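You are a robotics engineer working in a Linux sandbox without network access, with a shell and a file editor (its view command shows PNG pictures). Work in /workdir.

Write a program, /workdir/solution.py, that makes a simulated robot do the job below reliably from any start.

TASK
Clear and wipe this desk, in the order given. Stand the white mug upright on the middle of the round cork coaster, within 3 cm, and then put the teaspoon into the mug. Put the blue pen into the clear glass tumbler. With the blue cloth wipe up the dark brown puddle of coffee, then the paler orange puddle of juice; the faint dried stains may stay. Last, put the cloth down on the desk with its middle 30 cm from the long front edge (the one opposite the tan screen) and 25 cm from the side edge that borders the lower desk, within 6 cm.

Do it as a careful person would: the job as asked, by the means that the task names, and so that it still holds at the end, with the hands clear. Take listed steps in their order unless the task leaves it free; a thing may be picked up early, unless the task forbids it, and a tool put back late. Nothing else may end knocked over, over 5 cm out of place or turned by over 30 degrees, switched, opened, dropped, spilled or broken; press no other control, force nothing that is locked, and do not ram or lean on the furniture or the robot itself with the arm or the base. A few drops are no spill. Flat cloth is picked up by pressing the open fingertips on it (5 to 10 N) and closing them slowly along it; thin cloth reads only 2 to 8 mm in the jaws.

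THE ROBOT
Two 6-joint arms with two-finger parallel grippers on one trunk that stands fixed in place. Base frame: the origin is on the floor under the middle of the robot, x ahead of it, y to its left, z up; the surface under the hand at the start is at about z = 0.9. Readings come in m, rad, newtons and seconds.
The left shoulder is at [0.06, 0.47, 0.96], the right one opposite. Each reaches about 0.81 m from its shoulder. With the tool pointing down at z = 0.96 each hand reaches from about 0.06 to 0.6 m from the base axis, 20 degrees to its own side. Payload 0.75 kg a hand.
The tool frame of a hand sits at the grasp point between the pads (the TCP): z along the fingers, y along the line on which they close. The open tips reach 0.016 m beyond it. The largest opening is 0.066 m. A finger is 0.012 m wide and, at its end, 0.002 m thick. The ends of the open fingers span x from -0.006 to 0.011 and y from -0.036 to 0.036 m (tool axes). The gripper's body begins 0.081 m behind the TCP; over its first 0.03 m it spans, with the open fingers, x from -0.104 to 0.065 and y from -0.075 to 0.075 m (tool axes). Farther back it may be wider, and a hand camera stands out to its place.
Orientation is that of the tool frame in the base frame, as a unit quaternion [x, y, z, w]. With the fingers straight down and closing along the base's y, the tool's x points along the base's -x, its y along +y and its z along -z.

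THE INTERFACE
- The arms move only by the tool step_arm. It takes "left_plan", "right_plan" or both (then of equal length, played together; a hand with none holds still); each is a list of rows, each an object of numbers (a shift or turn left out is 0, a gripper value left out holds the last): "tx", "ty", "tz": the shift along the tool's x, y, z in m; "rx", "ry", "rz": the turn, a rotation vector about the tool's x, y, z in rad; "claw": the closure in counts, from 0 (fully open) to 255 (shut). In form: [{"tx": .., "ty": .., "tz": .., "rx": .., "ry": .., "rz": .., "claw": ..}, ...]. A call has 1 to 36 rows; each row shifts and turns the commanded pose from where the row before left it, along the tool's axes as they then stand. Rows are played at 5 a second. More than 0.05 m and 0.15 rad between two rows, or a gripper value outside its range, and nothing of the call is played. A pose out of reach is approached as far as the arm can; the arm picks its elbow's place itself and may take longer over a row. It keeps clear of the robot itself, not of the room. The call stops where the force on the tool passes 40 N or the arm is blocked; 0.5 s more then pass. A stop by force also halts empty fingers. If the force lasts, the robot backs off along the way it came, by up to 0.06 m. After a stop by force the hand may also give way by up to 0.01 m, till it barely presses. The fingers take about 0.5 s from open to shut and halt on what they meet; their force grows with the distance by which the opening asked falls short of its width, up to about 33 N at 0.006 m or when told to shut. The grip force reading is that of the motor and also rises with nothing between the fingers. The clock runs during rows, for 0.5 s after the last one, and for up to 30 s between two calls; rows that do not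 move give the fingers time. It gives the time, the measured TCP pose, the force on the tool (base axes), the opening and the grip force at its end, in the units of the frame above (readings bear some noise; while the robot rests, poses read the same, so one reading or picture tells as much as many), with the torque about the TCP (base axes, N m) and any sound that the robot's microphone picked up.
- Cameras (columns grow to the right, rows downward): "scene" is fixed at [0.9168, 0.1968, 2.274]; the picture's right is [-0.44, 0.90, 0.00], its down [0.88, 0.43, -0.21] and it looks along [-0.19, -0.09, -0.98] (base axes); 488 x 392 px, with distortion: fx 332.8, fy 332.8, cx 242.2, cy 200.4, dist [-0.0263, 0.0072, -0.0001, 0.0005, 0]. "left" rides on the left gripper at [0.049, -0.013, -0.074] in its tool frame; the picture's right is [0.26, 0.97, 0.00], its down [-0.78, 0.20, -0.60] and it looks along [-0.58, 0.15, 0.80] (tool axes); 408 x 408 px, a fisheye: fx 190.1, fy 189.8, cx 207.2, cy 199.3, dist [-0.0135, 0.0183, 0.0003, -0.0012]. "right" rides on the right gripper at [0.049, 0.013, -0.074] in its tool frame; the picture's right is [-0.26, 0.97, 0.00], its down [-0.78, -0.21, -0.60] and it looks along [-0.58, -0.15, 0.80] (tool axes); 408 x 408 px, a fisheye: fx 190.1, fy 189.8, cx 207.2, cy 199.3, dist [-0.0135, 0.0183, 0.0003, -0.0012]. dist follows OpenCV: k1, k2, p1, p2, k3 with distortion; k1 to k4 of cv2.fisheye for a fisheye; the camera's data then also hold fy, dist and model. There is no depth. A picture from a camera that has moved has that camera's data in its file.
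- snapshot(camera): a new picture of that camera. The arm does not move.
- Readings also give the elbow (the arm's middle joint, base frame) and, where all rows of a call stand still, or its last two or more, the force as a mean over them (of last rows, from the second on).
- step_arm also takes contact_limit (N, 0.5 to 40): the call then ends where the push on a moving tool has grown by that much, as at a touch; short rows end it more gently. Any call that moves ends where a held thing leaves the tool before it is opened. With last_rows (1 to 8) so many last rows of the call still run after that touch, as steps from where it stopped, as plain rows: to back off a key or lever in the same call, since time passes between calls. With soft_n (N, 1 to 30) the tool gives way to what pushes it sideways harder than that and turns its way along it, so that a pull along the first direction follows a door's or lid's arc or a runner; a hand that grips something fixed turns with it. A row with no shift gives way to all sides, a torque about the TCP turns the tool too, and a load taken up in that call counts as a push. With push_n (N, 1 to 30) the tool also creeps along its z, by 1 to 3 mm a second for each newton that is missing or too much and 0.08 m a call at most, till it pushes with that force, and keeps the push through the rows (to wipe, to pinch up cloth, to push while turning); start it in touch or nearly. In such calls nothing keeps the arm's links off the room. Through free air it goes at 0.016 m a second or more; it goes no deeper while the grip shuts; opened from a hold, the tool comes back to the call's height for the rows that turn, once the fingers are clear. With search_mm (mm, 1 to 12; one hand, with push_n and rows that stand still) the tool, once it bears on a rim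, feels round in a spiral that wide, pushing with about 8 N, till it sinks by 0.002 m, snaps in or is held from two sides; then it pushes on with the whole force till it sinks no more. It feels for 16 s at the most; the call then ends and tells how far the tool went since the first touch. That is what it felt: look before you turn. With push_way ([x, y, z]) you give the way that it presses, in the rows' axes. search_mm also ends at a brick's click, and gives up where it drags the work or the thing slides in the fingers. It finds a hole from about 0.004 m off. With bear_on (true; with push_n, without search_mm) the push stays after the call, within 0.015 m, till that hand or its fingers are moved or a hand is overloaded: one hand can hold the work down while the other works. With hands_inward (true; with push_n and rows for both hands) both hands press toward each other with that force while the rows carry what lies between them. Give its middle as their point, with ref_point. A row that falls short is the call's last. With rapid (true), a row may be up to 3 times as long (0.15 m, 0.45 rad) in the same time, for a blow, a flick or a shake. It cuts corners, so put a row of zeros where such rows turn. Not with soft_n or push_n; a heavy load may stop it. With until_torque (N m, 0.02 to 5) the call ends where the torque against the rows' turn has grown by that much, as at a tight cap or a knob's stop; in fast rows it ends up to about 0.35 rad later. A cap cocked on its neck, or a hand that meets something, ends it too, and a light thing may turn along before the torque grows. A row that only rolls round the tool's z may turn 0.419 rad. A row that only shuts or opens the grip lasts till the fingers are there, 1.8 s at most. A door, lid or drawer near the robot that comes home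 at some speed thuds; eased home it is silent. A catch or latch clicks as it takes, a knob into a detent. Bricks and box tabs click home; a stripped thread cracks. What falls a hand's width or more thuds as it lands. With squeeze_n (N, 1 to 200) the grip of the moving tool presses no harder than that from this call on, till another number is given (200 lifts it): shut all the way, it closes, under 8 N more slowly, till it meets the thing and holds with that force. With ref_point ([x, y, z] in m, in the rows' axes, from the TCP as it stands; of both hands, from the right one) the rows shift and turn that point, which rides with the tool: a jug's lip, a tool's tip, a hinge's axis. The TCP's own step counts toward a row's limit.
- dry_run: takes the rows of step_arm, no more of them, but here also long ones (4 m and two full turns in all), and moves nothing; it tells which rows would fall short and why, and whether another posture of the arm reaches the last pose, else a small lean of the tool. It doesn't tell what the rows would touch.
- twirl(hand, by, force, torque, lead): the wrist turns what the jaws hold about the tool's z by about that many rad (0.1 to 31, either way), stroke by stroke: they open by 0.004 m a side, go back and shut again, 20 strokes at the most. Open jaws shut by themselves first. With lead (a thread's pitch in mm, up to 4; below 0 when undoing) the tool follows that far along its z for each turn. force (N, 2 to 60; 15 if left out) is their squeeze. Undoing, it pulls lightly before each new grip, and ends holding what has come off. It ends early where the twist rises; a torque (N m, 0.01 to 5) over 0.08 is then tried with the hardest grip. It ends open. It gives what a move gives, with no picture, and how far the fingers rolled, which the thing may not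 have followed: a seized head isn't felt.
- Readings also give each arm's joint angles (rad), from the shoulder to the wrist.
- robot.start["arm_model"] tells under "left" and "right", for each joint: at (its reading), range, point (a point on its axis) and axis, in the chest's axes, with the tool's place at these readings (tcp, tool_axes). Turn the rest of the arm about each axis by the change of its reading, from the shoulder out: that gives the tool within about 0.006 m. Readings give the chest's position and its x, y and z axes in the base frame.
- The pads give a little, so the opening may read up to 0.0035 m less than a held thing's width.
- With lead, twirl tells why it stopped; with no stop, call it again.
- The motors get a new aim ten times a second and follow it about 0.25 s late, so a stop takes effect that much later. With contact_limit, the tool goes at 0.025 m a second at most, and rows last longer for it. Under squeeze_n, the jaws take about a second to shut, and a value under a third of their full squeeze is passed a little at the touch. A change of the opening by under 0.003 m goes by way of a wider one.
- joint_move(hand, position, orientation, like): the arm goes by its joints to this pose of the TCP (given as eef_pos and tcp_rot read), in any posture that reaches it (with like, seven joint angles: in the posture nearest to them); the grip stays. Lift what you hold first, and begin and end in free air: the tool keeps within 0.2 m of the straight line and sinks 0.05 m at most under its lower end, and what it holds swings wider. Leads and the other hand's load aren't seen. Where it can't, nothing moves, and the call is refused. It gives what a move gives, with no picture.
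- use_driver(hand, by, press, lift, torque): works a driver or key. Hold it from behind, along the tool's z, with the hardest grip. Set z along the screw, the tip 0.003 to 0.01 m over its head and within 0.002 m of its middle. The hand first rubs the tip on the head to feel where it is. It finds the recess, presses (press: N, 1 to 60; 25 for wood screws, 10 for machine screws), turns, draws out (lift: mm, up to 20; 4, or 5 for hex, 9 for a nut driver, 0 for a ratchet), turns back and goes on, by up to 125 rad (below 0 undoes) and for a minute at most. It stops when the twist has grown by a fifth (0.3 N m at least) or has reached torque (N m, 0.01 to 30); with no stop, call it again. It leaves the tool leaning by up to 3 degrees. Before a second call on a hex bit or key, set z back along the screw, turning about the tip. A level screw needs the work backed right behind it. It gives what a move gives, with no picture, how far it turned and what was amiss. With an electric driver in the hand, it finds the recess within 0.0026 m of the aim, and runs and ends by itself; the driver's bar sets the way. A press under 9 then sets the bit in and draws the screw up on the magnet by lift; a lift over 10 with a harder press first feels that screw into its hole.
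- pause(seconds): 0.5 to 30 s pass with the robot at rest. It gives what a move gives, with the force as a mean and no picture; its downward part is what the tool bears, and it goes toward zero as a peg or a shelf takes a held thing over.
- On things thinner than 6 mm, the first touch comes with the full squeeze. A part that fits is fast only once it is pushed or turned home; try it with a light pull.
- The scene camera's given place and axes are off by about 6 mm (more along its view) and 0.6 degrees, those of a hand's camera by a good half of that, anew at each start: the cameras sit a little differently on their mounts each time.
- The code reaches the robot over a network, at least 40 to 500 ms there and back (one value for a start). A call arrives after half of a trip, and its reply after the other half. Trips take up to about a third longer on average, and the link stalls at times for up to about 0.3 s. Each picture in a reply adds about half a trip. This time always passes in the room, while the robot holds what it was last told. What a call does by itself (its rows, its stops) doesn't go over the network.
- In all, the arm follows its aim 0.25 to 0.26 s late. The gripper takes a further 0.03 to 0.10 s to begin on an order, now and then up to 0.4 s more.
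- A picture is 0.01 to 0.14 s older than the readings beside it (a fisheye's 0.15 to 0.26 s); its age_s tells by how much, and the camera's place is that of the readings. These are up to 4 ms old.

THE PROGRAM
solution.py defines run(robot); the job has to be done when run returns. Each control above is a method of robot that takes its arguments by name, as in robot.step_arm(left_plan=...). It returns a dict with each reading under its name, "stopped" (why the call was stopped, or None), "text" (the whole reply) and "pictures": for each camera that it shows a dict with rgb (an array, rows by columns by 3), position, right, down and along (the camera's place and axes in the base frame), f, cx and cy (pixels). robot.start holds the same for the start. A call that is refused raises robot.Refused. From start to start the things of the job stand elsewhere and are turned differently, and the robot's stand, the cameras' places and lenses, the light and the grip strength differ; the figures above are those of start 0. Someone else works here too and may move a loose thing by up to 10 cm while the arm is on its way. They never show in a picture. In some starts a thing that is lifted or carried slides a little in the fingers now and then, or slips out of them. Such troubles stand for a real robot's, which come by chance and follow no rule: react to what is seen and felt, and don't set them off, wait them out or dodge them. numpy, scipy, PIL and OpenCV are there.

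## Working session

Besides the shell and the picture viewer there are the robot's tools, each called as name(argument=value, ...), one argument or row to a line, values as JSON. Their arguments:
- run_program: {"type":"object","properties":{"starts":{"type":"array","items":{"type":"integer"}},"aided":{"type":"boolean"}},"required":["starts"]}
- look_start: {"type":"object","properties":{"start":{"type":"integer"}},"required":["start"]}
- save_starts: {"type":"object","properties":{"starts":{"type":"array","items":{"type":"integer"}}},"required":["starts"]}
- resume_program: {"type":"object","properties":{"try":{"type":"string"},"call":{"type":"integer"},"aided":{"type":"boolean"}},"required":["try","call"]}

Start 0 reads:
t: 0.0
left_eef_pos: [0.3001, 0.47, 1.1583]
left_tcp_rot: [0.001, 1.0, 0.001, -0.003]
left_contact_force: [0.2, -0.8, -0.2]
left_moment: [-0.03, 0.02, -0.03]
left_finger_gap: 0.0662
left_grip_force: 0.1
left_joint angles: [0.002, -0.337, 0.0, 1.585, -0.002, 1.901, -0.003]
left_elbow: [0.0173, 0.4678, 1.2626]
right_eef_pos: [0.2778, -0.2205, 1.183]
right_tcp_rot: [-0.001, 1.0, -0.004, -0.001]
right_contact_force: [0.2, 0.4, -0.1]
right_moment: [-0.08, -0.02, 0.0]
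right_finger_gap: 0.0663
right_grip_force: 0.1
right_joint angles: [0.855, -0.003, 0.0, 1.154, -0.003, 1.998, 0.853]
right_elbow: [0.0978, -0.4287, 1.2634]
chest position: [0.0002, -0.0, 0.9601]
chest axes: [[1.0, 0.0002, 0.0], [-0.0002, 1.0, 0.0], [0.0, 0.0, 1.0]]
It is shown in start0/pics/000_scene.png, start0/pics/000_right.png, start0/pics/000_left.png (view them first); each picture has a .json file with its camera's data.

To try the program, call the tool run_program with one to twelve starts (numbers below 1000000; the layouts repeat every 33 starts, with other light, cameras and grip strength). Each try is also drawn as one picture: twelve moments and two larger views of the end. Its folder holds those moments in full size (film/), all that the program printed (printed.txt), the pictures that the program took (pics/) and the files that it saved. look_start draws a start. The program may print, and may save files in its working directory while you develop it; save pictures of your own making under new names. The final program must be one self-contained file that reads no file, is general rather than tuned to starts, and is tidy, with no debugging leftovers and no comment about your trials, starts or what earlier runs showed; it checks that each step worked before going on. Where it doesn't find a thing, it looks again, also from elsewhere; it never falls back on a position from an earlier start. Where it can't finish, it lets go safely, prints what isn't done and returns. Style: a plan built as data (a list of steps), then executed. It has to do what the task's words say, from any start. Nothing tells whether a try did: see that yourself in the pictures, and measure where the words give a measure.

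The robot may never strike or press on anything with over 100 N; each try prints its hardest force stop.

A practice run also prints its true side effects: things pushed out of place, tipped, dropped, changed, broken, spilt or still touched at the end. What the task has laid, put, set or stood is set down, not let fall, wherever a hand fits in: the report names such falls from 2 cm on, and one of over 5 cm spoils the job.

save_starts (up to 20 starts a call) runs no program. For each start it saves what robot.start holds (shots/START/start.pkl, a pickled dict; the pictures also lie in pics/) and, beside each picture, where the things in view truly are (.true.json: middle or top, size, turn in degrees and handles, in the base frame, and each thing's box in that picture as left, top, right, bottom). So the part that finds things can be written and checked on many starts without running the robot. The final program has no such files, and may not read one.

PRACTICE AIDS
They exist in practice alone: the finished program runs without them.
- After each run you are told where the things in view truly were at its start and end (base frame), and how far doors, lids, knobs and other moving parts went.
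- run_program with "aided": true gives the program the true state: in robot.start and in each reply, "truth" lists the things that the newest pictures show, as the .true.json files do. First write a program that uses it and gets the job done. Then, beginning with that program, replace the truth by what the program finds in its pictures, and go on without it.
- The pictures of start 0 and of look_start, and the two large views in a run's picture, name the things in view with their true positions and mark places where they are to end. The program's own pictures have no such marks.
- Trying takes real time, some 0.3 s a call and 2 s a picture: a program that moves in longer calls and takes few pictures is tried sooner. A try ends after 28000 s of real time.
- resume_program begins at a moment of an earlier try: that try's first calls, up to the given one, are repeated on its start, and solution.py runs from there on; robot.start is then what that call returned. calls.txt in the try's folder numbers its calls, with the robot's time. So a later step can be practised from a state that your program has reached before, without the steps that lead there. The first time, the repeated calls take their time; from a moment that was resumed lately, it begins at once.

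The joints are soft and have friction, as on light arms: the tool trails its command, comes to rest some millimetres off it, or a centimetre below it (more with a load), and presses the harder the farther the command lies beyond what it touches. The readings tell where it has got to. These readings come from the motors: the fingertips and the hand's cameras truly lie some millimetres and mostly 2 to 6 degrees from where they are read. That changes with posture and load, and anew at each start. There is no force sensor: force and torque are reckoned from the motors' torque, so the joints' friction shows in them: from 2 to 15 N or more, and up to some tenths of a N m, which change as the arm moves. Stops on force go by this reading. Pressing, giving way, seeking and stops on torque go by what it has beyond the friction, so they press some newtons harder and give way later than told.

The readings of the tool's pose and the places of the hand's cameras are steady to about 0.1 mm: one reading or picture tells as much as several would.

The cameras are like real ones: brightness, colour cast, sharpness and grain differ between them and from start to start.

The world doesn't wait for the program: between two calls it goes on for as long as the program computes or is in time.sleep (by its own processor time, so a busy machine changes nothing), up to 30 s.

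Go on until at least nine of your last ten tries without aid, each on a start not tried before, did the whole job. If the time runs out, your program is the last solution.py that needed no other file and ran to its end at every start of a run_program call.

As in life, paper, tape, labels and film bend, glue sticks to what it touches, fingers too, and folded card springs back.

```bash
cd /workdir; ls -laR . | head -50; cat start0/pics/*.json; nproc; free -g; python -V; pip list 2>/dev/null
```

```text
.:
total 16
drwxr-xr-x  4 agent agent 4096 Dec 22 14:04 .
drwxr-xr-x 22 root  root  4096 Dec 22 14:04 ..
drwxr-xr-x  2 agent agent 4096 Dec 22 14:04 pics
drwxr-xr-x  3 agent agent 4096 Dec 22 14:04 start0

./pics:
total 8
drwxr-xr-x 2 agent agent 4096 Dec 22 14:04 .
drwxr-xr-x 4 agent agent 4096 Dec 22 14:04 ..

./start0:
total 12
drwxr-xr-x 3 agent agent 4096 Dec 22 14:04 .
drwxr-xr-x 4 agent agent 4096 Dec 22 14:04 ..
drwxr-xr-x 2 agent agent 4096 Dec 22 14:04 pics

./start0/pics:
total 640
drwxr-xr-x 2 agent agent   4096 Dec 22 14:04 .
drwxr-xr-x 3 agent agent   4096 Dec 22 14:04 ..
-rw-r--r-- 1 agent agent    274 Jan  1  1970 000_left.json
-rw-r--r-- 1 agent agent 190658 Jan  1  1970 000_left.png
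-rw-r--r-- 1 agent agent    276 Jan  1  1970 000_right.json
-rw-r--r-- 1 agent agent 189291 Jan  1  1970 000_right.png
-rw-r--r-- 1 agent agent    274 Jan  1  1970 000_scene.json
-rw-r--r-- 1 agent agent 247071 Jan  1  1970 000_scene.png
{"position": [0.2525, 0.4573, 1.2315], "right": [-0.2528, 0.9675, 0.0034], "down": [0.7803, 0.2018, 0.5919], "along": [0.572, 0.1523, -0.8059], "f": 190.1, "cx": 207.2, "cy": 199.3, "fy": 189.8, "dist": [-0.0135, 0.0183, 0.0003, -0.0012], "model": "fisheye", "age_s": 0.188}{"position": [0.2285, -0.2076, 1.2575], "right": [0.2557, 0.9667, -0.0073], "down": [0.7774, -0.2011, 0.596], "along": [0.5748, -0.158, -0.8029], "f": 190.1, "cx": 207.2, "cy": 199.3, "fy": 189.8, "dist": [-0.0135, 0.0183, 0.0003, -0.0012], "model": "fisheye", "age_s": 0.197}{"position": [0.9168, 0.1968, 2.274], "right": [-0.4437, 0.8962, 0.0], "down": [0.8765, 0.4339, -0.2087], "along": [-0.187, -0.0926, -0.978], "f": 332.8, "cx": 242.2, "cy": 200.4, "fy": 332.8, "dist": [-0.0263, 0.0072, -0.0001, 0.0005, 0], "model": "radial", "age_s": 0.055}2
               total        used        free      shared  buff/cache   available
Mem:               3           0           3           0           0           3
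Swap:              0           0           0
Python 3.13.15
```

View /workdir/start0/pics/000_scene.png

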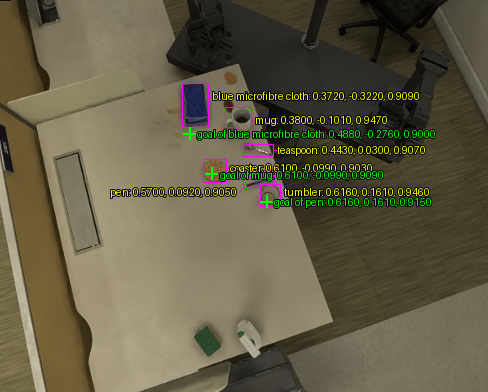

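View /workdir/start0/pics/000_left.png

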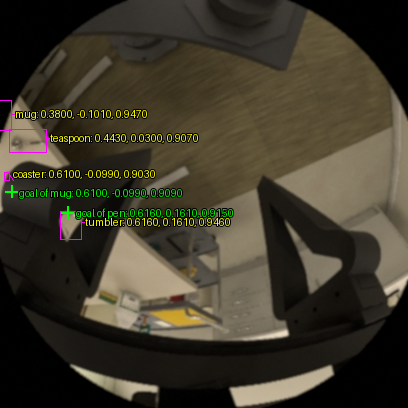

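View /workdir/start0/pics/000_right.png

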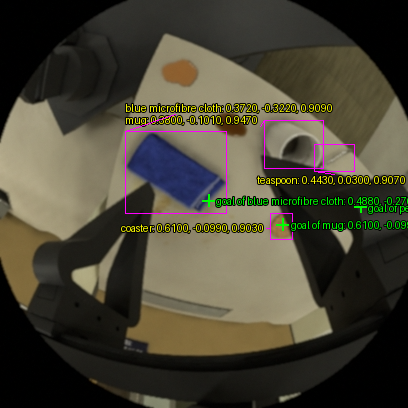

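save_starts(
  starts=[0,1,2,3,4,5,6,7,8,9,10,11,12,13,14,15,16,17,18,19],
)

```text
shots/0: start.pkl, pics/000_scene.true.json, pics/000_right.true.json, pics/000_left.true.json
shots/1: start.pkl, pics/000_scene.true.json, pics/000_right.true.json, pics/000_left.true.json
shots/2: start.pkl, pics/000_scene.true.json, pics/000_right.true.json, pics/000_left.true.json
shots/3: start.pkl, pics/000_scene.true.json, pics/000_right.true.json, pics/000_left.true.json
shots/4: start.pkl, pics/000_scene.true.json, pics/000_right.true.json, pics/000_left.true.json
shots/5: start.pkl, pics/000_scene.true.json, pics/000_right.true.json, pics/000_left.true.json
shots/6: start.pkl, pics/000_scene.true.json, pics/000_right.true.json, pics/000_left.true.json
shots/7: start.pkl, pics/000_scene.true.json, pics/000_right.true.json, pics/000_left.true.json
shots/8: start.pkl, pics/000_scene.true.json, pics/000_right.true.json, pics/000_left.true.json
shots/9: start.pkl, pics/000_scene.true.json, pics/000_right.true.json, pics/000_left.true.json
shots/10: start.pkl, pics/000_scene.true.json, pics/000_right.true.json, pics/000_left.true.json
shots/11: start.pkl, pics/000_scene.true.json, pics/000_right.true.json, pics/000_left.true.json
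shots/12: start.pkl, pics/000_scene.true.json, pics/000_right.true.json, pics/000_left.true.json
shots/13: start.pkl, pics/000_scene.true.json, pics/000_right.true.json, pics/000_left.true.json
shots/14: start.pkl, pics/000_scene.true.json, pics/000_right.true.json, pics/000_left.true.json
shots/15: start.pkl, pics/000_scene.true.json, pics/000_right.true.json, pics/000_left.true.json
shots/16: start.pkl, pics/000_scene.true.json, pics/000_right.true.json, pics/000_left.true.json
shots/17: start.pkl, pics/000_scene.true.json, pics/000_right.true.json, pics/000_left.true.json
shots/18: start.pkl, pics/000_scene.true.json, pics/000_right.true.json, pics/000_left.true.json
shots/19: start.pkl, pics/000_scene.true.json, pics/000_right.true.json, pics/000_left.true.json
```

```bash
cd /workdir; python -c "
import numpy, scipy, cv2, PIL; print(numpy.__version__, scipy.__version__, cv2.__version__, PIL.__version__)"; python -c "import matplotlib" ; python -c "import sklearn"; python -c "import skimage"; python -c "import torch"; which gcc g++
```

```text
2.3.5 1.16.1 4.12.0 12.3.0Traceback (most recent call last):
  File "<string>", line 1, in <module>
    import matplotlib
ModuleNotFoundError: No module named 'matplotlib'
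Traceback (most recent call last):
  File "<string>", line 1, in <module>
    import sklearn
ModuleNotFoundError: No module named 'sklearn'
Traceback (most recent call last):
  File "<string>", line 1, in <module>
    import skimage
ModuleNotFoundError: No module named 'skimage'
Traceback (most recent call last):
  File "<string>", line 1, in <module>
    import torch
ModuleNotFoundError: No module named 'torch'
which: no gcc in (/usr/local/sbin:/usr/local/bin:/usr/sbin:/usr/bin:/sbin:/bin)
which: no g++ in (/usr/local/sbin:/usr/local/bin:/usr/sbin:/usr/bin:/sbin:/bin)
```

```bash
cd /workdir; ls -R shots/0; cat shots/0/pics/000_scene.true.json; echo; python -c "
import pickle
d=pickle.load(open('shots/0/start.pkl','rb'))
for k,v in d.items():
    if k=='pictures':
        for c,p in v.items(): print(c,{a:(b if a!='rgb' else b.shape) for a,b in p.items()})
    else: print(k,':',v)
"
```

```text
shots/0:
pics
start.pkl

shots/0/pics:
000_left.json
000_left.png
000_left.true.json
000_right.json
000_right.png
000_right.true.json
000_scene.json
000_scene.png
000_scene.true.json
{"time_s": 0.0, "things": [{"name": "mug", "centre": [0.38, -0.101, 0.947], "size": [0.116, 0.078, 0.095], "yaw": -45.0, "tilt": 0, "foot_top_z": [0.9, 0.995], "handles": [[0.418, -0.139, 0.955]], "box": [225, 107, 251, 133]}, {"name": "coaster", "centre": [0.61, -0.099, 0.903], "size": [0.1, 0.1, 0.006], "yaw": -141.0, "tilt": 0, "foot_top_z": [0.9, 0.906], "box": [203, 159, 226, 182]}, {"name": "teaspoon", "centre": [0.443, 0.03, 0.907], "size": [0.14, 0.029, 0.014], "yaw": -83.0, "tilt": 0, "foot_top_z": [0.9, 0.914], "handles": [[0.44, 0.049, 0.907]], "box": [243, 144, 273, 156]}, {"name": "pen", "centre": [0.57, 0.092, 0.905], "size": [0.142, 0.012, 0.01], "yaw": -45.0, "tilt": 0, "foot_top_z":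 [0.9, 0.91], "box": [243, 176, 274, 187]}, {"name": "tumbler", "centre": [0.616, 0.161, 0.946], "size": [0.08, 0.078, 0.092], "yaw": -164.0, "tilt": 0, "foot_top_z": [0.9, 0.992], "box": [260, 184, 280, 206]}, {"name": "blue microfibre cloth", "centre": [0.372, -0.322, 0.909], "corners": [[0.486, -0.306, 0.903], [0.43, -0.227, 0.904], [0.273, -0.331, 0.91], [0.318, -0.416, 0.905]], "top_z": 0.931, "own_corners": [[0.486, -0.306, 0.903], [0.461, -0.317, 0.925], [0.458, -0.321, 0.928], [0.485, -0.307, 0.901]], "lies_open": 0.14, "box": [182, 83, 208, 127]}, {"name": "left desk top", "top": [0.891, -0.184, 0.9], "size": [1.14, 0.52], "yaw": -135.0}]}
stopped : None
text : t: 0.0
left_eef_pos: [0.3001, 0.47, 1.1583]
left_tcp_rot: [0.001, 1.0, 0.001, -0.003]
left_contact_force: [0.2, -0.8, -0.2]
left_moment: [-0.03, 0.02, -0.03]
left_finger_gap: 0.0662
left_grip_force: 0.1
left_joint angles: [0.002, -0.337, 0.0, 1.585, -0.002, 1.901, -0.003]
left_elbow: [0.0173, 0.4678, 1.2626]
right_eef_pos: [0.2778, -0.2205, 1.183]
right_tcp_rot: [-0.001, 1.0, -0.004, -0.001]
right_contact_force: [0.2, 0.4, -0.1]
right_moment: [-0.08, -0.02, 0.0]
right_finger_gap: 0.0663
right_grip_force: 0.1
right_joint angles: [0.855, -0.003, 0.0, 1.154, -0.003, 1.998, 0.853]
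right_elbow: [0.0978, -0.4287, 1.2634]
chest position: [0.0002, -0.0, 0.9601]
chest axes: [[1.0, 0.0002, 0.0], [-0.0002, 1.0, 0.0], [0.0, 0.0, 1.0]]
t : 0.0
left_eef_pos : [0.3001, 0.47, 1.1583]
left_tcp_rot : [0.001, 1.0, 0.001, -0.003]
left_contact_force : [0.2, -0.8, -0.2]
left_moment : [-0.03, 0.02, -0.03]
left_finger_gap : 0.0662
left_grip_force : 0.1
left_joint angles : [0.002, -0.337, 0.0, 1.585, -0.002, 1.901, -0.003]
left_elbow : [0.0173, 0.4678, 1.2626]
right_eef_pos : [0.2778, -0.2205, 1.183]
right_tcp_rot : [-0.001, 1.0, -0.004, -0.001]
right_contact_force : [0.2, 0.4, -0.1]
right_moment : [-0.08, -0.02, 0.0]
right_finger_gap : 0.0663
right_grip_force : 0.1
right_joint angles : [0.855, -0.003, 0.0, 1.154, -0.003, 1.998, 0.853]
right_elbow : [0.0978, -0.4287, 1.2634]
chest position : [0.0002, -0.0, 0.9601]
chest axes : [[1.0, 0.0002, 0.0], [-0.0002, 1.0, 0.0], [0.0, 0.0, 1.0]]
scene {'position': array([0.9168, 0.1968, 2.274 ]), 'right': array([-0.4437,  0.8962,  0.    ]), 'down': array([ 0.8765,  0.4339, -0.2087]), 'along': array([-0.187 , -0.0926, -0.978 ]), 'f': 332.8, 'cx': 242.2, 'cy': 200.4, 'fy': 332.8, 'dist': array([-0.0263,  0.0072, -0.0001,  0.0005,  0.    ]), 'model': 'radial', 'age_s': 0.055, 'rgb': (392, 488, 3)}
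right {'position': array([ 0.2285, -0.2076,  1.2575]), 'right': array([ 0.2557,  0.9667, -0.0073]), 'down': array([ 0.7774, -0.2011,  0.596 ]), 'along': array([ 0.5748, -0.158 , -0.8029]), 'f': 190.1, 'cx': 207.2, 'cy': 199.3, 'fy': 189.8, 'dist': array([-0.0135,  0.0183,  0.0003, -0.0012]), 'model': 'fisheye', 'age_s': 0.197, 'rgb': (408, 408, 3)}
left {'position': array([0.2525, 0.4573, 1.2315]), 'right': array([-0.2528,  0.9675,  0.0034]), 'down': array([0.7803, 0.2018, 0.5919]), 'along': array([ 0.572 ,  0.1523, -0.8059]), 'f': 190.1, 'cx': 207.2, 'cy': 199.3, 'fy': 189.8, 'dist': array([-0.0135,  0.0183,  0.0003, -0.0012]), 'model': 'fisheye', 'age_s': 0.188, 'rgb': (408, 408, 3)}
arm_model : {'left': {'at': [0.00105, -0.33702, 0.00017, 1.58476, -0.00192, 1.90066, -0.00297], 'range': [[-3.05433, 3.05433], [-1.81514, 1.22173], [0.0, 0.0], [0.03491, 3.10669], [-3.05433, 3.05433], [-1.8326, 2.19911], [-3.05433, 3.05433]], 'point': [[0.06, 0.47, -0.0481], [0.06, 0.47, 0.0], [0.06, 0.47, 0.0], [0.017, 0.47, 0.3028], [0.2066, 0.4698, 0.3663], [0.3015, 0.4697, 0.3981], [0.3008, 0.4699, 0.2933]], 'axis': [[0.0, 0.0, -1.0], [0.0011, 1.0, 0.0], [0.0, 0.0, 0.0], [0.0011, 1.0, 0.0], [-0.9483, 0.001, -0.3175], [0.0005, 1.0, 0.0017], [0.0067, -0.0017, 1.0]], 'slides': [False, False, False, False, False, False, False], 'tcp': [0.3002, 0.4701, 0.1983], 'tool_axes': [[-1.0, 0.0027, 0.0059], [0.0027, 1.0, 0.0017], [-0.0059, 0.0017, -1.0]]}, 'right': {'at': [0.85556, -0.00349, 0.0, 1.15384, -0.00262, 1.99823, 0.85259], 'range': [[-3.05433, 3.05433], [-1.81514, 1.22173], [0.0, 0.0], [0.03491, 3.10669], [-3.05433, 3.05433], [-1.8326, 2.19911], [-3.05433, 3.05433]], 'point': [[0.06, -0.47, -0.048], [0.06, -0.47, 0.0], [0.06, -0.47, 0.0], [0.0984, -0.4258, 0.3002], [0.2181, -0.288, 0.3818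], [0.278, -0.2191, 0.4226], [0.2777, -0.2198, 0.3179]], 'axis': [[0.0, 0.0, 1.0], [-0.755, 0.6558, 0.0], [0.0, 0.0, 0.0], [-0.755, 0.6558, 0.0], [0.5987, 0.6892, 0.4081], [-0.7542, 0.6566, -0.0025], [-0.0027, -0.0069, -1.0]], 'slides': [False, False, False, False, False, False, False], 'tcp': [0.2775, -0.2204, 0.2229], 'tool_axes': [[-1.0, -0.0011, 0.002], [-0.0011, 1.0, -0.0069], [-0.002, -0.0069, -1.0]]}}
```

```bash
cd /workdir; mkdir -p v; cat > mont.py <<'E'
import sys,cv2,numpy as np
def mont(ims,cols,out,scale=1,labels=None):
    ims=[cv2.resize(i,None,fx=scale,fy=scale,interpolation=cv2.INTER_CUBIC if scale>1 else cv2.INTER_AREA) if scale!=1 else i.copy() for i in ims]
    h=max(i.shape[0] for i in ims);w=max(i.shape[1] for i in ims)
    rows=(len(ims)+cols-1)//cols
    M=np.zeros((rows*h,cols*w,3),np.uint8)
    for k,i in enumerate(ims):
        if labels: cv2.putText(i,str(labels[k]),(4,16),cv2.FONT_HERSHEY_SIMPLEX,0.55,(0,255,255),1,cv2.LINE_AA)
        M[k//cols*h:k//cols*h+i.shape[0],k%cols*w:k%cols*w+i.shape[1]]=i
    cv2.imwrite(out,M)
if __name__=='__main__':
    out=sys.argv[1];cols=int(sys.argv[2]);scale=float(sys.argv[3]);fs=sys.argv[4:]
    mont([cv2.imread(f) for f in fs],cols,out,scale,[f[-26:] for f in fs])
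E
python mont.py v/a.png 4 1 shots/{0,1,2,3,4,5,6,7,8,9,10,11}/pics/000_scene.png
```

```text
(no output)
```

View /workdir/v/a.png

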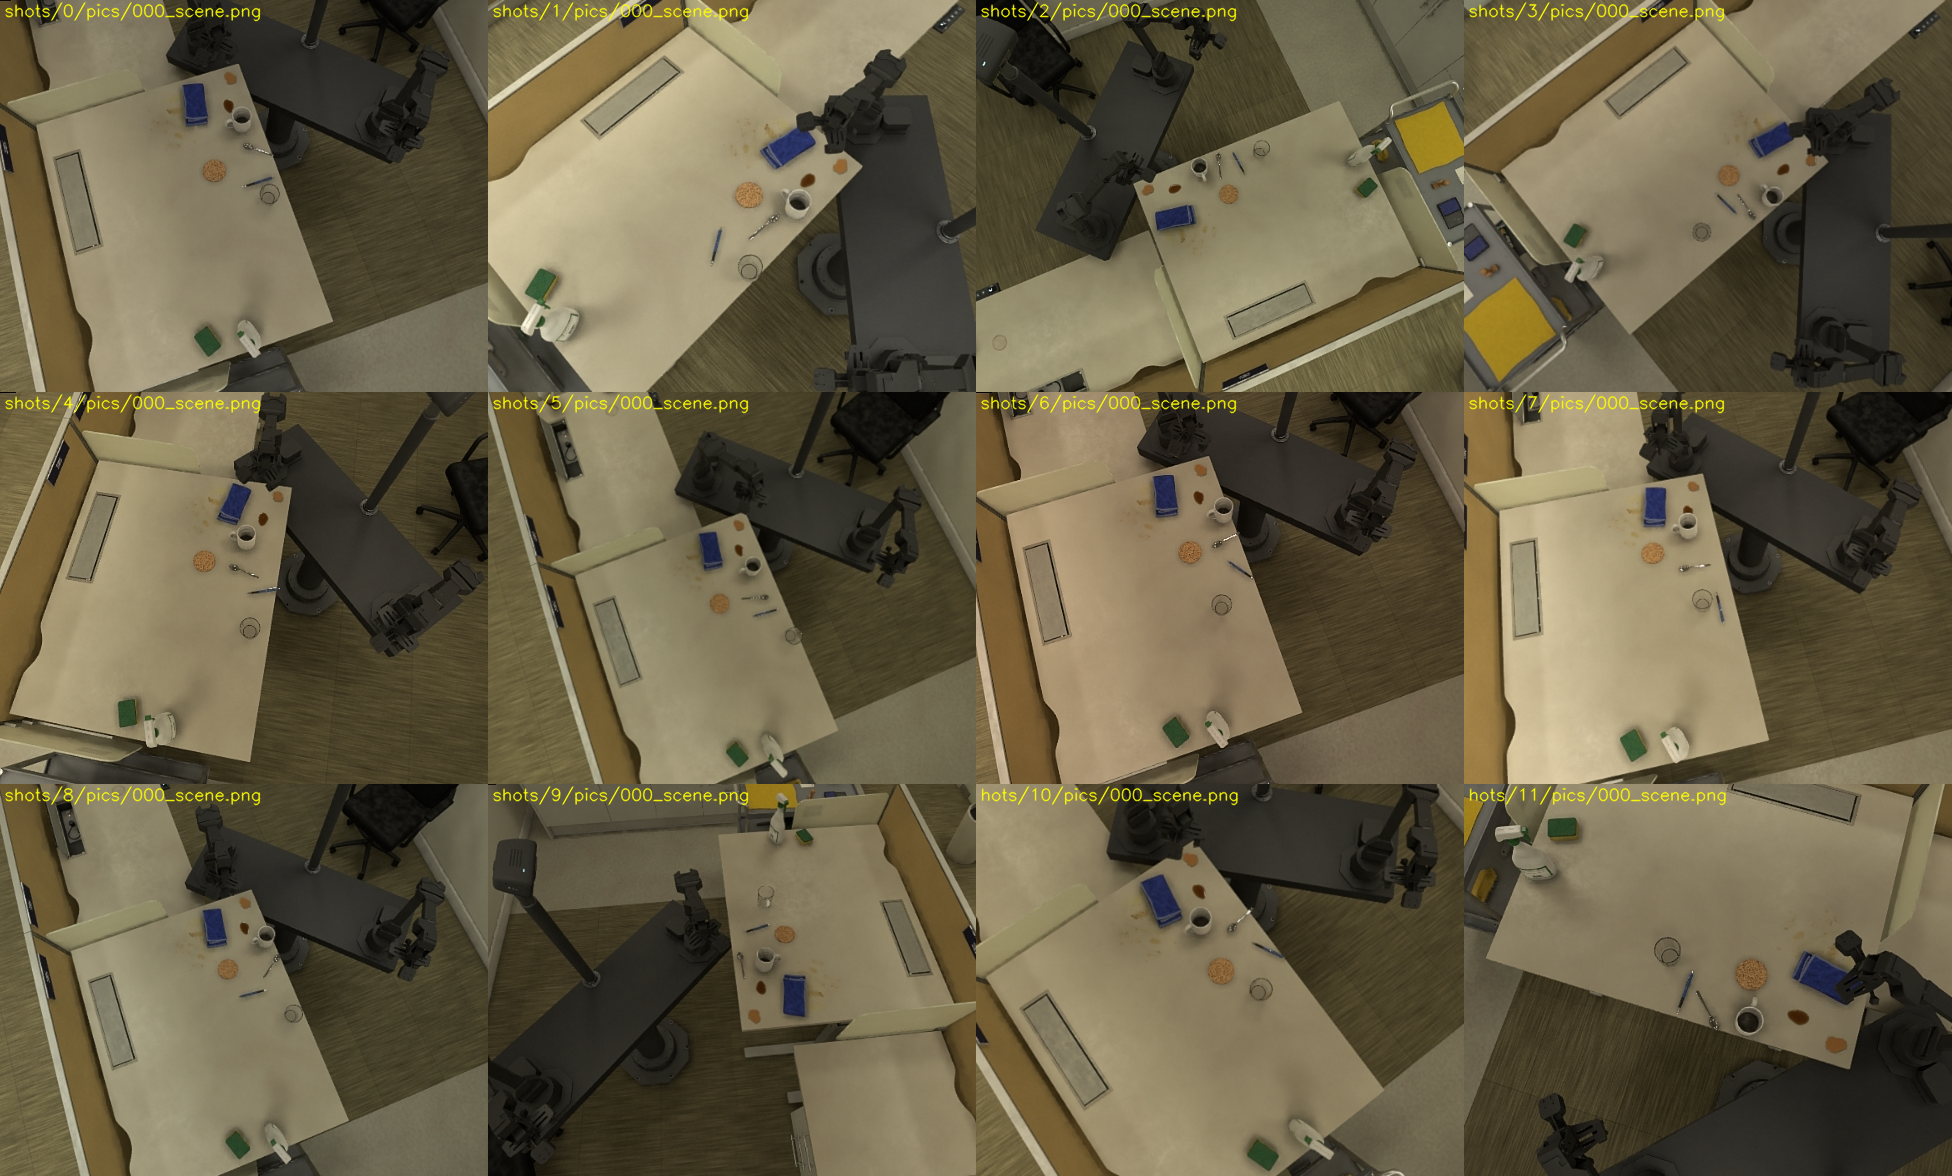

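save_starts(
  starts=[20,21,22,23,24,25,26,27,28,29,30,31,32,33,34,35,36,37,38,39],
)

```text
shots/20: start.pkl, pics/000_scene.true.json, pics/000_right.true.json, pics/000_left.true.json
shots/21: start.pkl, pics/000_scene.true.json, pics/000_right.true.json, pics/000_left.true.json
shots/22: start.pkl, pics/000_scene.true.json, pics/000_right.true.json, pics/000_left.true.json
shots/23: start.pkl, pics/000_scene.true.json, pics/000_right.true.json, pics/000_left.true.json
shots/24: start.pkl, pics/000_scene.true.json, pics/000_right.true.json, pics/000_left.true.json
shots/25: start.pkl, pics/000_scene.true.json, pics/000_right.true.json, pics/000_left.true.json
shots/26: start.pkl, pics/000_scene.true.json, pics/000_right.true.json, pics/000_left.true.json
shots/27: start.pkl, pics/000_scene.true.json, pics/000_right.true.json, pics/000_left.true.json
shots/28: start.pkl, pics/000_scene.true.json, pics/000_right.true.json, pics/000_left.true.json
shots/29: start.pkl, pics/000_scene.true.json, pics/000_right.true.json, pics/000_left.true.json
shots/30: start.pkl, pics/000_scene.true.json, pics/000_right.true.json, pics/000_left.true.json
shots/31: start.pkl, pics/000_scene.true.json, pics/000_right.true.json, pics/000_left.true.json
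shots/32: start.pkl, pics/000_scene.true.json, pics/000_right.true.json, pics/000_left.true.json
shots/33: start.pkl, pics/000_scene.true.json, pics/000_right.true.json, pics/000_left.true.json
shots/34: start.pkl, pics/000_scene.true.json, pics/000_right.true.json, pics/000_left.true.json
shots/35: start.pkl, pics/000_scene.true.json, pics/000_right.true.json, pics/000_left.true.json
shots/36: start.pkl, pics/000_scene.true.json, pics/000_right.true.json, pics/000_left.true.json
shots/37: start.pkl, pics/000_scene.true.json, pics/000_right.true.json, pics/000_left.true.json
shots/38: start.pkl, pics/000_scene.true.json, pics/000_right.true.json, pics/000_left.true.json
shots/39: start.pkl, pics/000_scene.true.json, pics/000_right.true.json, pics/000_left.true.json
```

```bash
cd /workdir; python mont.py v/a.png 4 1 shots/{12,13,14,15,16,17,18,19,20,21,22,23}/pics/000_scene.png;  python mont.py v/b.png 4 1 shots/{24,25,26,27,28,29,30,31,32,33,34,35}/pics/000_scene.png
cat > tab.py <<'E'
import json,pickle,numpy as np,sys,glob
def truth(s):
    T={}
    for c in ['left','right','scene']:
        try:
            for t in json.load(open(f'shots/{s}/pics/000_{c}.true.json'))['things']: T[t['name']]=t
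        except FileNotFoundError: pass
    return T
if __name__=='__main__':
  for s in range(40):
    T=truth(s); d=pickle.load(open(f'shots/{s}/start.pkl','rb'))
    o=f'{s:2d} '
    for n in ['mug','coaster','teaspoon','pen','tumbler','blue microfibre cloth']:
        t=T.get(n)
        if t is None: o+=f'{n[:4]} ---- | '; continue
        o+=f"{n[:3]} {t['centre'][0]:.2f} {t['centre'][1]:5.2f} {t.get('yaw',0):4.0f}| "
    t=T.get('left desk top')
    print(o, t and (t['top'],t['yaw']), np.round(d['left_eef_pos'],2),np.round(d['right_eef_pos'],2), [n for n in T if n not in ['mug','coaster','teaspoon','pen','tumbler','blue microfibre cloth','left desk top']])
E
python tab.py
```

```text
 0 mug 0.38 -0.10  -45| coa 0.61 -0.10 -141| tea 0.44  0.03  -83| pen 0.57  0.09  -45| tum 0.62  0.16 -164| blu 0.37 -0.32    0|  ([0.891, -0.184, 0.9], -135.0) [0.3  0.47 1.16] [ 0.28 -0.22  1.18] []
 1 mug 0.38 -0.08  -45| coa 0.53 -0.13   25| tea 0.48 -0.01 -140| pen 0.65  0.07   76| tum 0.54  0.15 -136| blu 0.37 -0.32    0|  ([0.891, -0.184, 0.9], -135.0) [0.3  0.47 1.18] [ 0.3  -0.19  1.18] []
 2 mug 0.48  0.02  -45| coa 0.65 -0.03 -149| tea 0.55  0.09  119| pen 0.64  0.14  -40| tum 0.72  0.23  -57| blu 0.44 -0.25    0|  ([0.962, -0.113, 0.9], -135.0) [0.3  0.47 1.18] [ 0.26 -0.13  1.18] []
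 3 mug 0.38 -0.13  -45| coa 0.56 -0.21   40| tea 0.47 -0.07  128| pen 0.57 -0.08  -41| tum 0.67  0.07   50| blu 0.37 -0.39    0|  ([0.891, -0.255, 0.9], -135.0) [0.3  0.47 1.18] [ 0.29 -0.3   1.18] []
 4 mug 0.42 -0.18  -45| coa 0.61 -0.20 -168| tea 0.50 -0.06  -59| pen 0.48  0.06  -26| tum 0.63  0.17   26| blu 0.34 -0.36    0|  ([0.856, -0.219, 0.9], -135.0) [0.3  0.47 1.18] [ 0.28 -0.21  1.18] []
 5 mug 0.46 -0.02  -45| coa 0.68 -0.09   91| tea 0.58  0.06  117| pen 0.63  0.14  129| tum 0.69  0.30   71| blu 0.44 -0.25    0|  ([0.962, -0.113, 0.9], -135.0) [0.3  0.47 1.18] [ 0.26 -0.14  1.18] []
 6 mug 0.35 -0.06  -45| coa 0.56 -0.10  123| tea 0.44  0.02  -33| pen 0.54  0.14   81| tum 0.72  0.14   -6| blu 0.37 -0.32    0|  ([0.891, -0.184, 0.9], -135.0) [0.3  0.47 1.16] [ 0.28 -0.21  1.18] []
 7 mug 0.41 -0.20  -45| coa 0.57 -0.27  -37| tea 0.52 -0.08  -47| pen 0.62  0.11 -136| tum 0.65  0.04  -63| blu 0.37 -0.39    0|  ([0.891, -0.255, 0.9], -135.0) [0.3  0.47 1.16] [ 0.29 -0.35  1.18] []
 8 mug 0.35 -0.08  -45| coa 0.54 -0.17  -75| tea 0.44  0.02  171| pen 0.60 -0.01  129| tum 0.62  0.20  177| blu 0.37 -0.32    0|  ([0.891, -0.184, 0.9], -135.0) [0.3  0.47 1.18] [ 0.31 -0.29  1.18] []
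 9 mug 0.42  0.57   45| coa 0.38  0.76  -42| tea 0.33  0.49  138| pen 0.25  0.69 -121| tum 0.19  0.85 -117| blu 0.60  0.51    0|  ([0.467, 1.032, 0.9], -45.0) [0.27 0.32 1.2 ] [ 0.3  -0.47  1.16] []
10 mug 0.46 -0.17  -45| coa 0.61 -0.05  149| tea 0.40 -0.01  -36| pen 0.50  0.11 -107| tum 0.67  0.10   15| blu 0.37 -0.32    0|  ([0.891, -0.184, 0.9], -135.0) [0.3  0.47 1.16] [ 0.27 -0.22  1.18] []
11 mug 0.38 -0.04  -45| coa 0.50 -0.12 -152| tea 0.46  0.06  179| pen 0.55  0.09  132| tum 0.67  0.08 -161| blu 0.37 -0.32    0|  ([0.891, -0.184, 0.9], -135.0) [0.3  0.47 1.18] [ 0.31 -0.28  1.18] []
12 mug 0.37 -0.07  -45| coa 0.52 -0.19  -73| tea 0.53 -0.06  -42| pen 0.55  0.07  173| tum 0.67  0.13   64| blu 0.37 -0.32    0|  ([0.891, -0.184, 0.9], -135.0) [0.3  0.47 1.16] [ 0.29 -0.21  1.18] []
13 mug 0.50 -0.15  -45| coa 0.62 -0.04  152| tea 0.40 -0.04  -88| pen 0.51  0.07  110| tum 0.70  0.11   57| blu 0.37 -0.32    0|  ([0.891, -0.184, 0.9], -135.0) [0.3  0.47 1.18] [ 0.28 -0.21  1.18] []
14 mug 0.53 -0.08  -45| coa 0.65 -0.14 -135| tea 0.51  0.04 -139| pen 0.63  0.14  135| tum 0.70  0.20  -95| blu 0.44 -0.25    0|  ([0.962, -0.113, 0.9], -135.0) [0.3  0.47 1.18] [ 0.26 -0.12  1.18] []
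15 mug 0.42 -0.06  -45| coa 0.59 -0.21   -2| tea 0.49  0.07   68| pen 0.61  0.02   91| tum 0.65  0.16  117| blu 0.37 -0.32    0|  ([0.891, -0.184, 0.9], -135.0) [0.3  0.47 1.18] [ 0.29 -0.2   1.18] []
16 mug 0.46 -0.16  -45| coa 0.63 -0.10  -76| tea 0.36 -0.03   62| pen 0.53  0.09  142| tum 0.65  0.17 -120| blu 0.37 -0.32    0|  ([0.891, -0.184, 0.9], -135.0) [0.3  0.47 1.18] [ 0.31 -0.28  1.18] []
17 mug 0.40 -0.04  -45| coa 0.53 -0.12 -113| tea 0.53  0.04  130| pen 0.53  0.11  131| tum 0.63  0.15   92| blu 0.37 -0.32    0|  ([0.891, -0.184, 0.9], -135.0) [0.3  0.47 1.16] [ 0.28 -0.22  1.18] []
18 mug 0.43  0.01  -45| coa 0.56 -0.18  167| tea 0.51  0.04  -38| pen 0.58  0.08  161| tum 0.71  0.20 -179| blu 0.41 -0.29    0|  ([0.926, -0.148, 0.9], -135.0) [0.3  0.47 1.18] [ 0.26 -0.13  1.18] []
19 mug 0.37 -0.06  -45| coa 0.56 -0.16 -122| tea 0.48 -0.01  118| pen 0.58  0.06  -32| tum 0.68  0.10 -104| blu 0.37 -0.32    0|  ([0.891, -0.184, 0.9], -135.0) [0.3  0.47 1.16] [ 0.29 -0.2   1.18] []
20 mug 0.45 -0.14  -45| coa 0.66 -0.07  115| tea 0.45  0.01  -45| pen 0.51  0.02  -51| tum 0.61  0.12 -172| blu 0.37 -0.32    0|  ([0.891, -0.184, 0.9], -135.0) [0.3  0.47 1.18] [ 0.28 -0.22  1.18] []
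21 mug 0.47 -0.03  -45| coa 0.68 -0.10   19| tea 0.51  0.10  -21| pen 0.62  0.14  -43| tum 0.70  0.29  106| blu 0.44 -0.25    0|  ([0.962, -0.113, 0.9], -135.0) [0.3  0.47 1.18] [ 0.27 -0.11  1.18] []
22 mug 0.40 -0.03  -45| coa 0.57 -0.13  -98| tea 0.45  0.01  -45| pen 0.50  0.08  -72| tum 0.65  0.04  -63| blu 0.37 -0.32    0|  ([0.891, -0.184, 0.9], -135.0) [0.3  0.47 1.16] [ 0.27 -0.22  1.18] []
23 mug 0.42 -0.05  -45| coa 0.53 -0.17   -4| tea 0.45  0.01  -45| pen 0.63  0.08  141| tum 0.63  0.21   12| blu 0.37 -0.32    0|  ([0.891, -0.184, 0.9], -135.0) [0.3  0.47 1.18] [ 0.29 -0.2   1.18] []
24 mug 0.42 -0.45    0| coa 0.60 -0.36  -30| tea 0.32 -0.19  -89| pen 0.46 -0.26    1| tum 0.46 -0.17 -161| blu 0.54 -0.61    0|  ([0.81, -0.15, 0.9], -90.0) [0.3  0.47 1.16] [ 0.27 -0.32  1.18] ['spray bottle trigger', 'spray bottle']
25 mug 0.42 -0.01  -45| coa 0.64 -0.12   56| tea 0.48  0.07  124| pen 0.69  0.10 -125| tum 0.64  0.23  145| blu 0.44 -0.25    0|  ([0.962, -0.113, 0.9], -135.0) [0.27 0.11 1.18] [ 0.27 -0.12  1.18] []
26 mug 0.39 -0.17  -45| coa 0.54 -0.23   -3| tea 0.45 -0.09  150| pen 0.52 -0.05  -62| tum 0.66  0.10  106| blu 0.37 -0.39    0|  ([0.891, -0.255, 0.9], -135.0) [0.3  0.47 1.16] [ 0.29 -0.3   1.18] []
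27 mug 0.42 -0.12  -45| coa 0.60 -0.05  -42| tea 0.47  0.01 -139| pen 0.55  0.09  -42| tum 0.63  0.19  160| blu 0.37 -0.32    0|  ([0.891, -0.184, 0.9], -135.0) [0.3  0.47 1.16] [ 0.27 -0.23  1.18] []
28 mug 0.44 -0.08  -45| coa 0.51 -0.19  -52| tea 0.53 -0.02  -51| pen 0.59 -0.01  134| tum 0.69  0.18  169| blu 0.37 -0.32    0|  ([0.891, -0.184, 0.9], -135.0) [0.3  0.47 1.16] [ 0.28 -0.22  1.18] []
29 mug 0.39 -0.07  -45| coa 0.53 -0.20  -81| tea 0.46  0.03  179| pen 0.57  0.06  -48| tum 0.71  0.13 -154| blu 0.37 -0.32    0|  ([0.891, -0.184, 0.9], -135.0) [0.3  0.47 1.18] [ 0.28 -0.22  1.18] []
30 mug 0.36 -0.13  -45| coa 0.61 -0.20  123| tea 0.46 -0.09  128| pen 0.60  0.10   41| tum 0.62  0.01   90| blu 0.37 -0.39    0|  ([0.891, -0.255, 0.9], -135.0) [0.3  0.47 1.16] [ 0.28 -0.31  1.21] []
31 mug 0.38 -0.10  -45| coa 0.57 -0.17   15| tea 0.44  0.01  104| pen 0.64  0.11 -144| tum 0.56  0.15  132| blu 0.37 -0.32    0|  ([0.891, -0.184, 0.9], -135.0) [0.3  0.47 1.16] [ 0.27 -0.22  1.18] []
32 mug 0.37 -0.17  -45| coa 0.50 -0.24   81| tea 0.45 -0.02  -63| pen 0.53  0.01  -49| tum 0.55  0.16 -121| blu 0.34 -0.36    0|  ([0.856, -0.219, 0.9], -135.0) [0.3  0.47 1.18] [ 0.3  -0.29  1.18] []
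33 mug 0.38 -0.10  -45| coa 0.61 -0.10 -141| tea 0.44  0.03  -83| pen 0.57  0.09  -45| tum 0.62  0.16 -164| blu 0.37 -0.32    0|  ([0.891, -0.184, 0.9], -135.0) [0.3  0.47 1.16] [ 0.27 -0.23  1.18] []
34 mug 0.38 -0.08  -45| coa 0.53 -0.13   25| tea 0.48 -0.01 -140| pen 0.65  0.07   76| tum 0.54  0.15 -136| blu 0.37 -0.32    0|  ([0.891, -0.184, 0.9], -135.0) [0.3  0.47 1.16] [ 0.29 -0.2   1.18] []
35 mug 0.48  0.02  -45| coa 0.65 -0.03 -149| tea 0.55  0.09  119| pen 0.64  0.14  -40| tum 0.72  0.23  -57| blu 0.44 -0.25    0|  ([0.962, -0.113, 0.9], -135.0) [0.27 0.12 1.18] [ 0.31 -0.18  1.18] []
36 mug 0.38 -0.13  -45| coa 0.56 -0.21   40| tea 0.47 -0.07  128| pen 0.57 -0.08  -41| tum 0.67  0.07   50| blu 0.37 -0.39    0|  ([0.891, -0.254, 0.9], -135.0) [0.3  0.47 1.18] [ 0.29 -0.3   1.18] []
37 mug 0.42 -0.18  -45| coa 0.61 -0.20 -168| tea 0.50 -0.06  -59| pen 0.48  0.06  -26| tum 0.63  0.17   26| blu 0.34 -0.36    0|  ([0.856, -0.219, 0.9], -135.0) [0.3  0.47 1.18] [ 0.27 -0.22  1.18] []
38 mug 0.46 -0.02  -45| coa 0.68 -0.09   91| tea 0.58  0.06  117| pen 0.63  0.14  129| tum 0.69  0.30   71| blu 0.44 -0.25    0|  ([0.962, -0.113, 0.9], -135.0) [0.27 0.11 1.18] [ 0.26 -0.13  1.18] []
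39 mug 0.35 -0.06  -45| coa 0.56 -0.10  123| tea 0.44  0.02  -33| pen 0.54  0.14   81| tum 0.72  0.14   -6| blu 0.37 -0.32    0|  ([0.891, -0.184, 0.9], -135.0) [0.3  0.47 1.16] [ 0.27 -0.23  1.21] []
```

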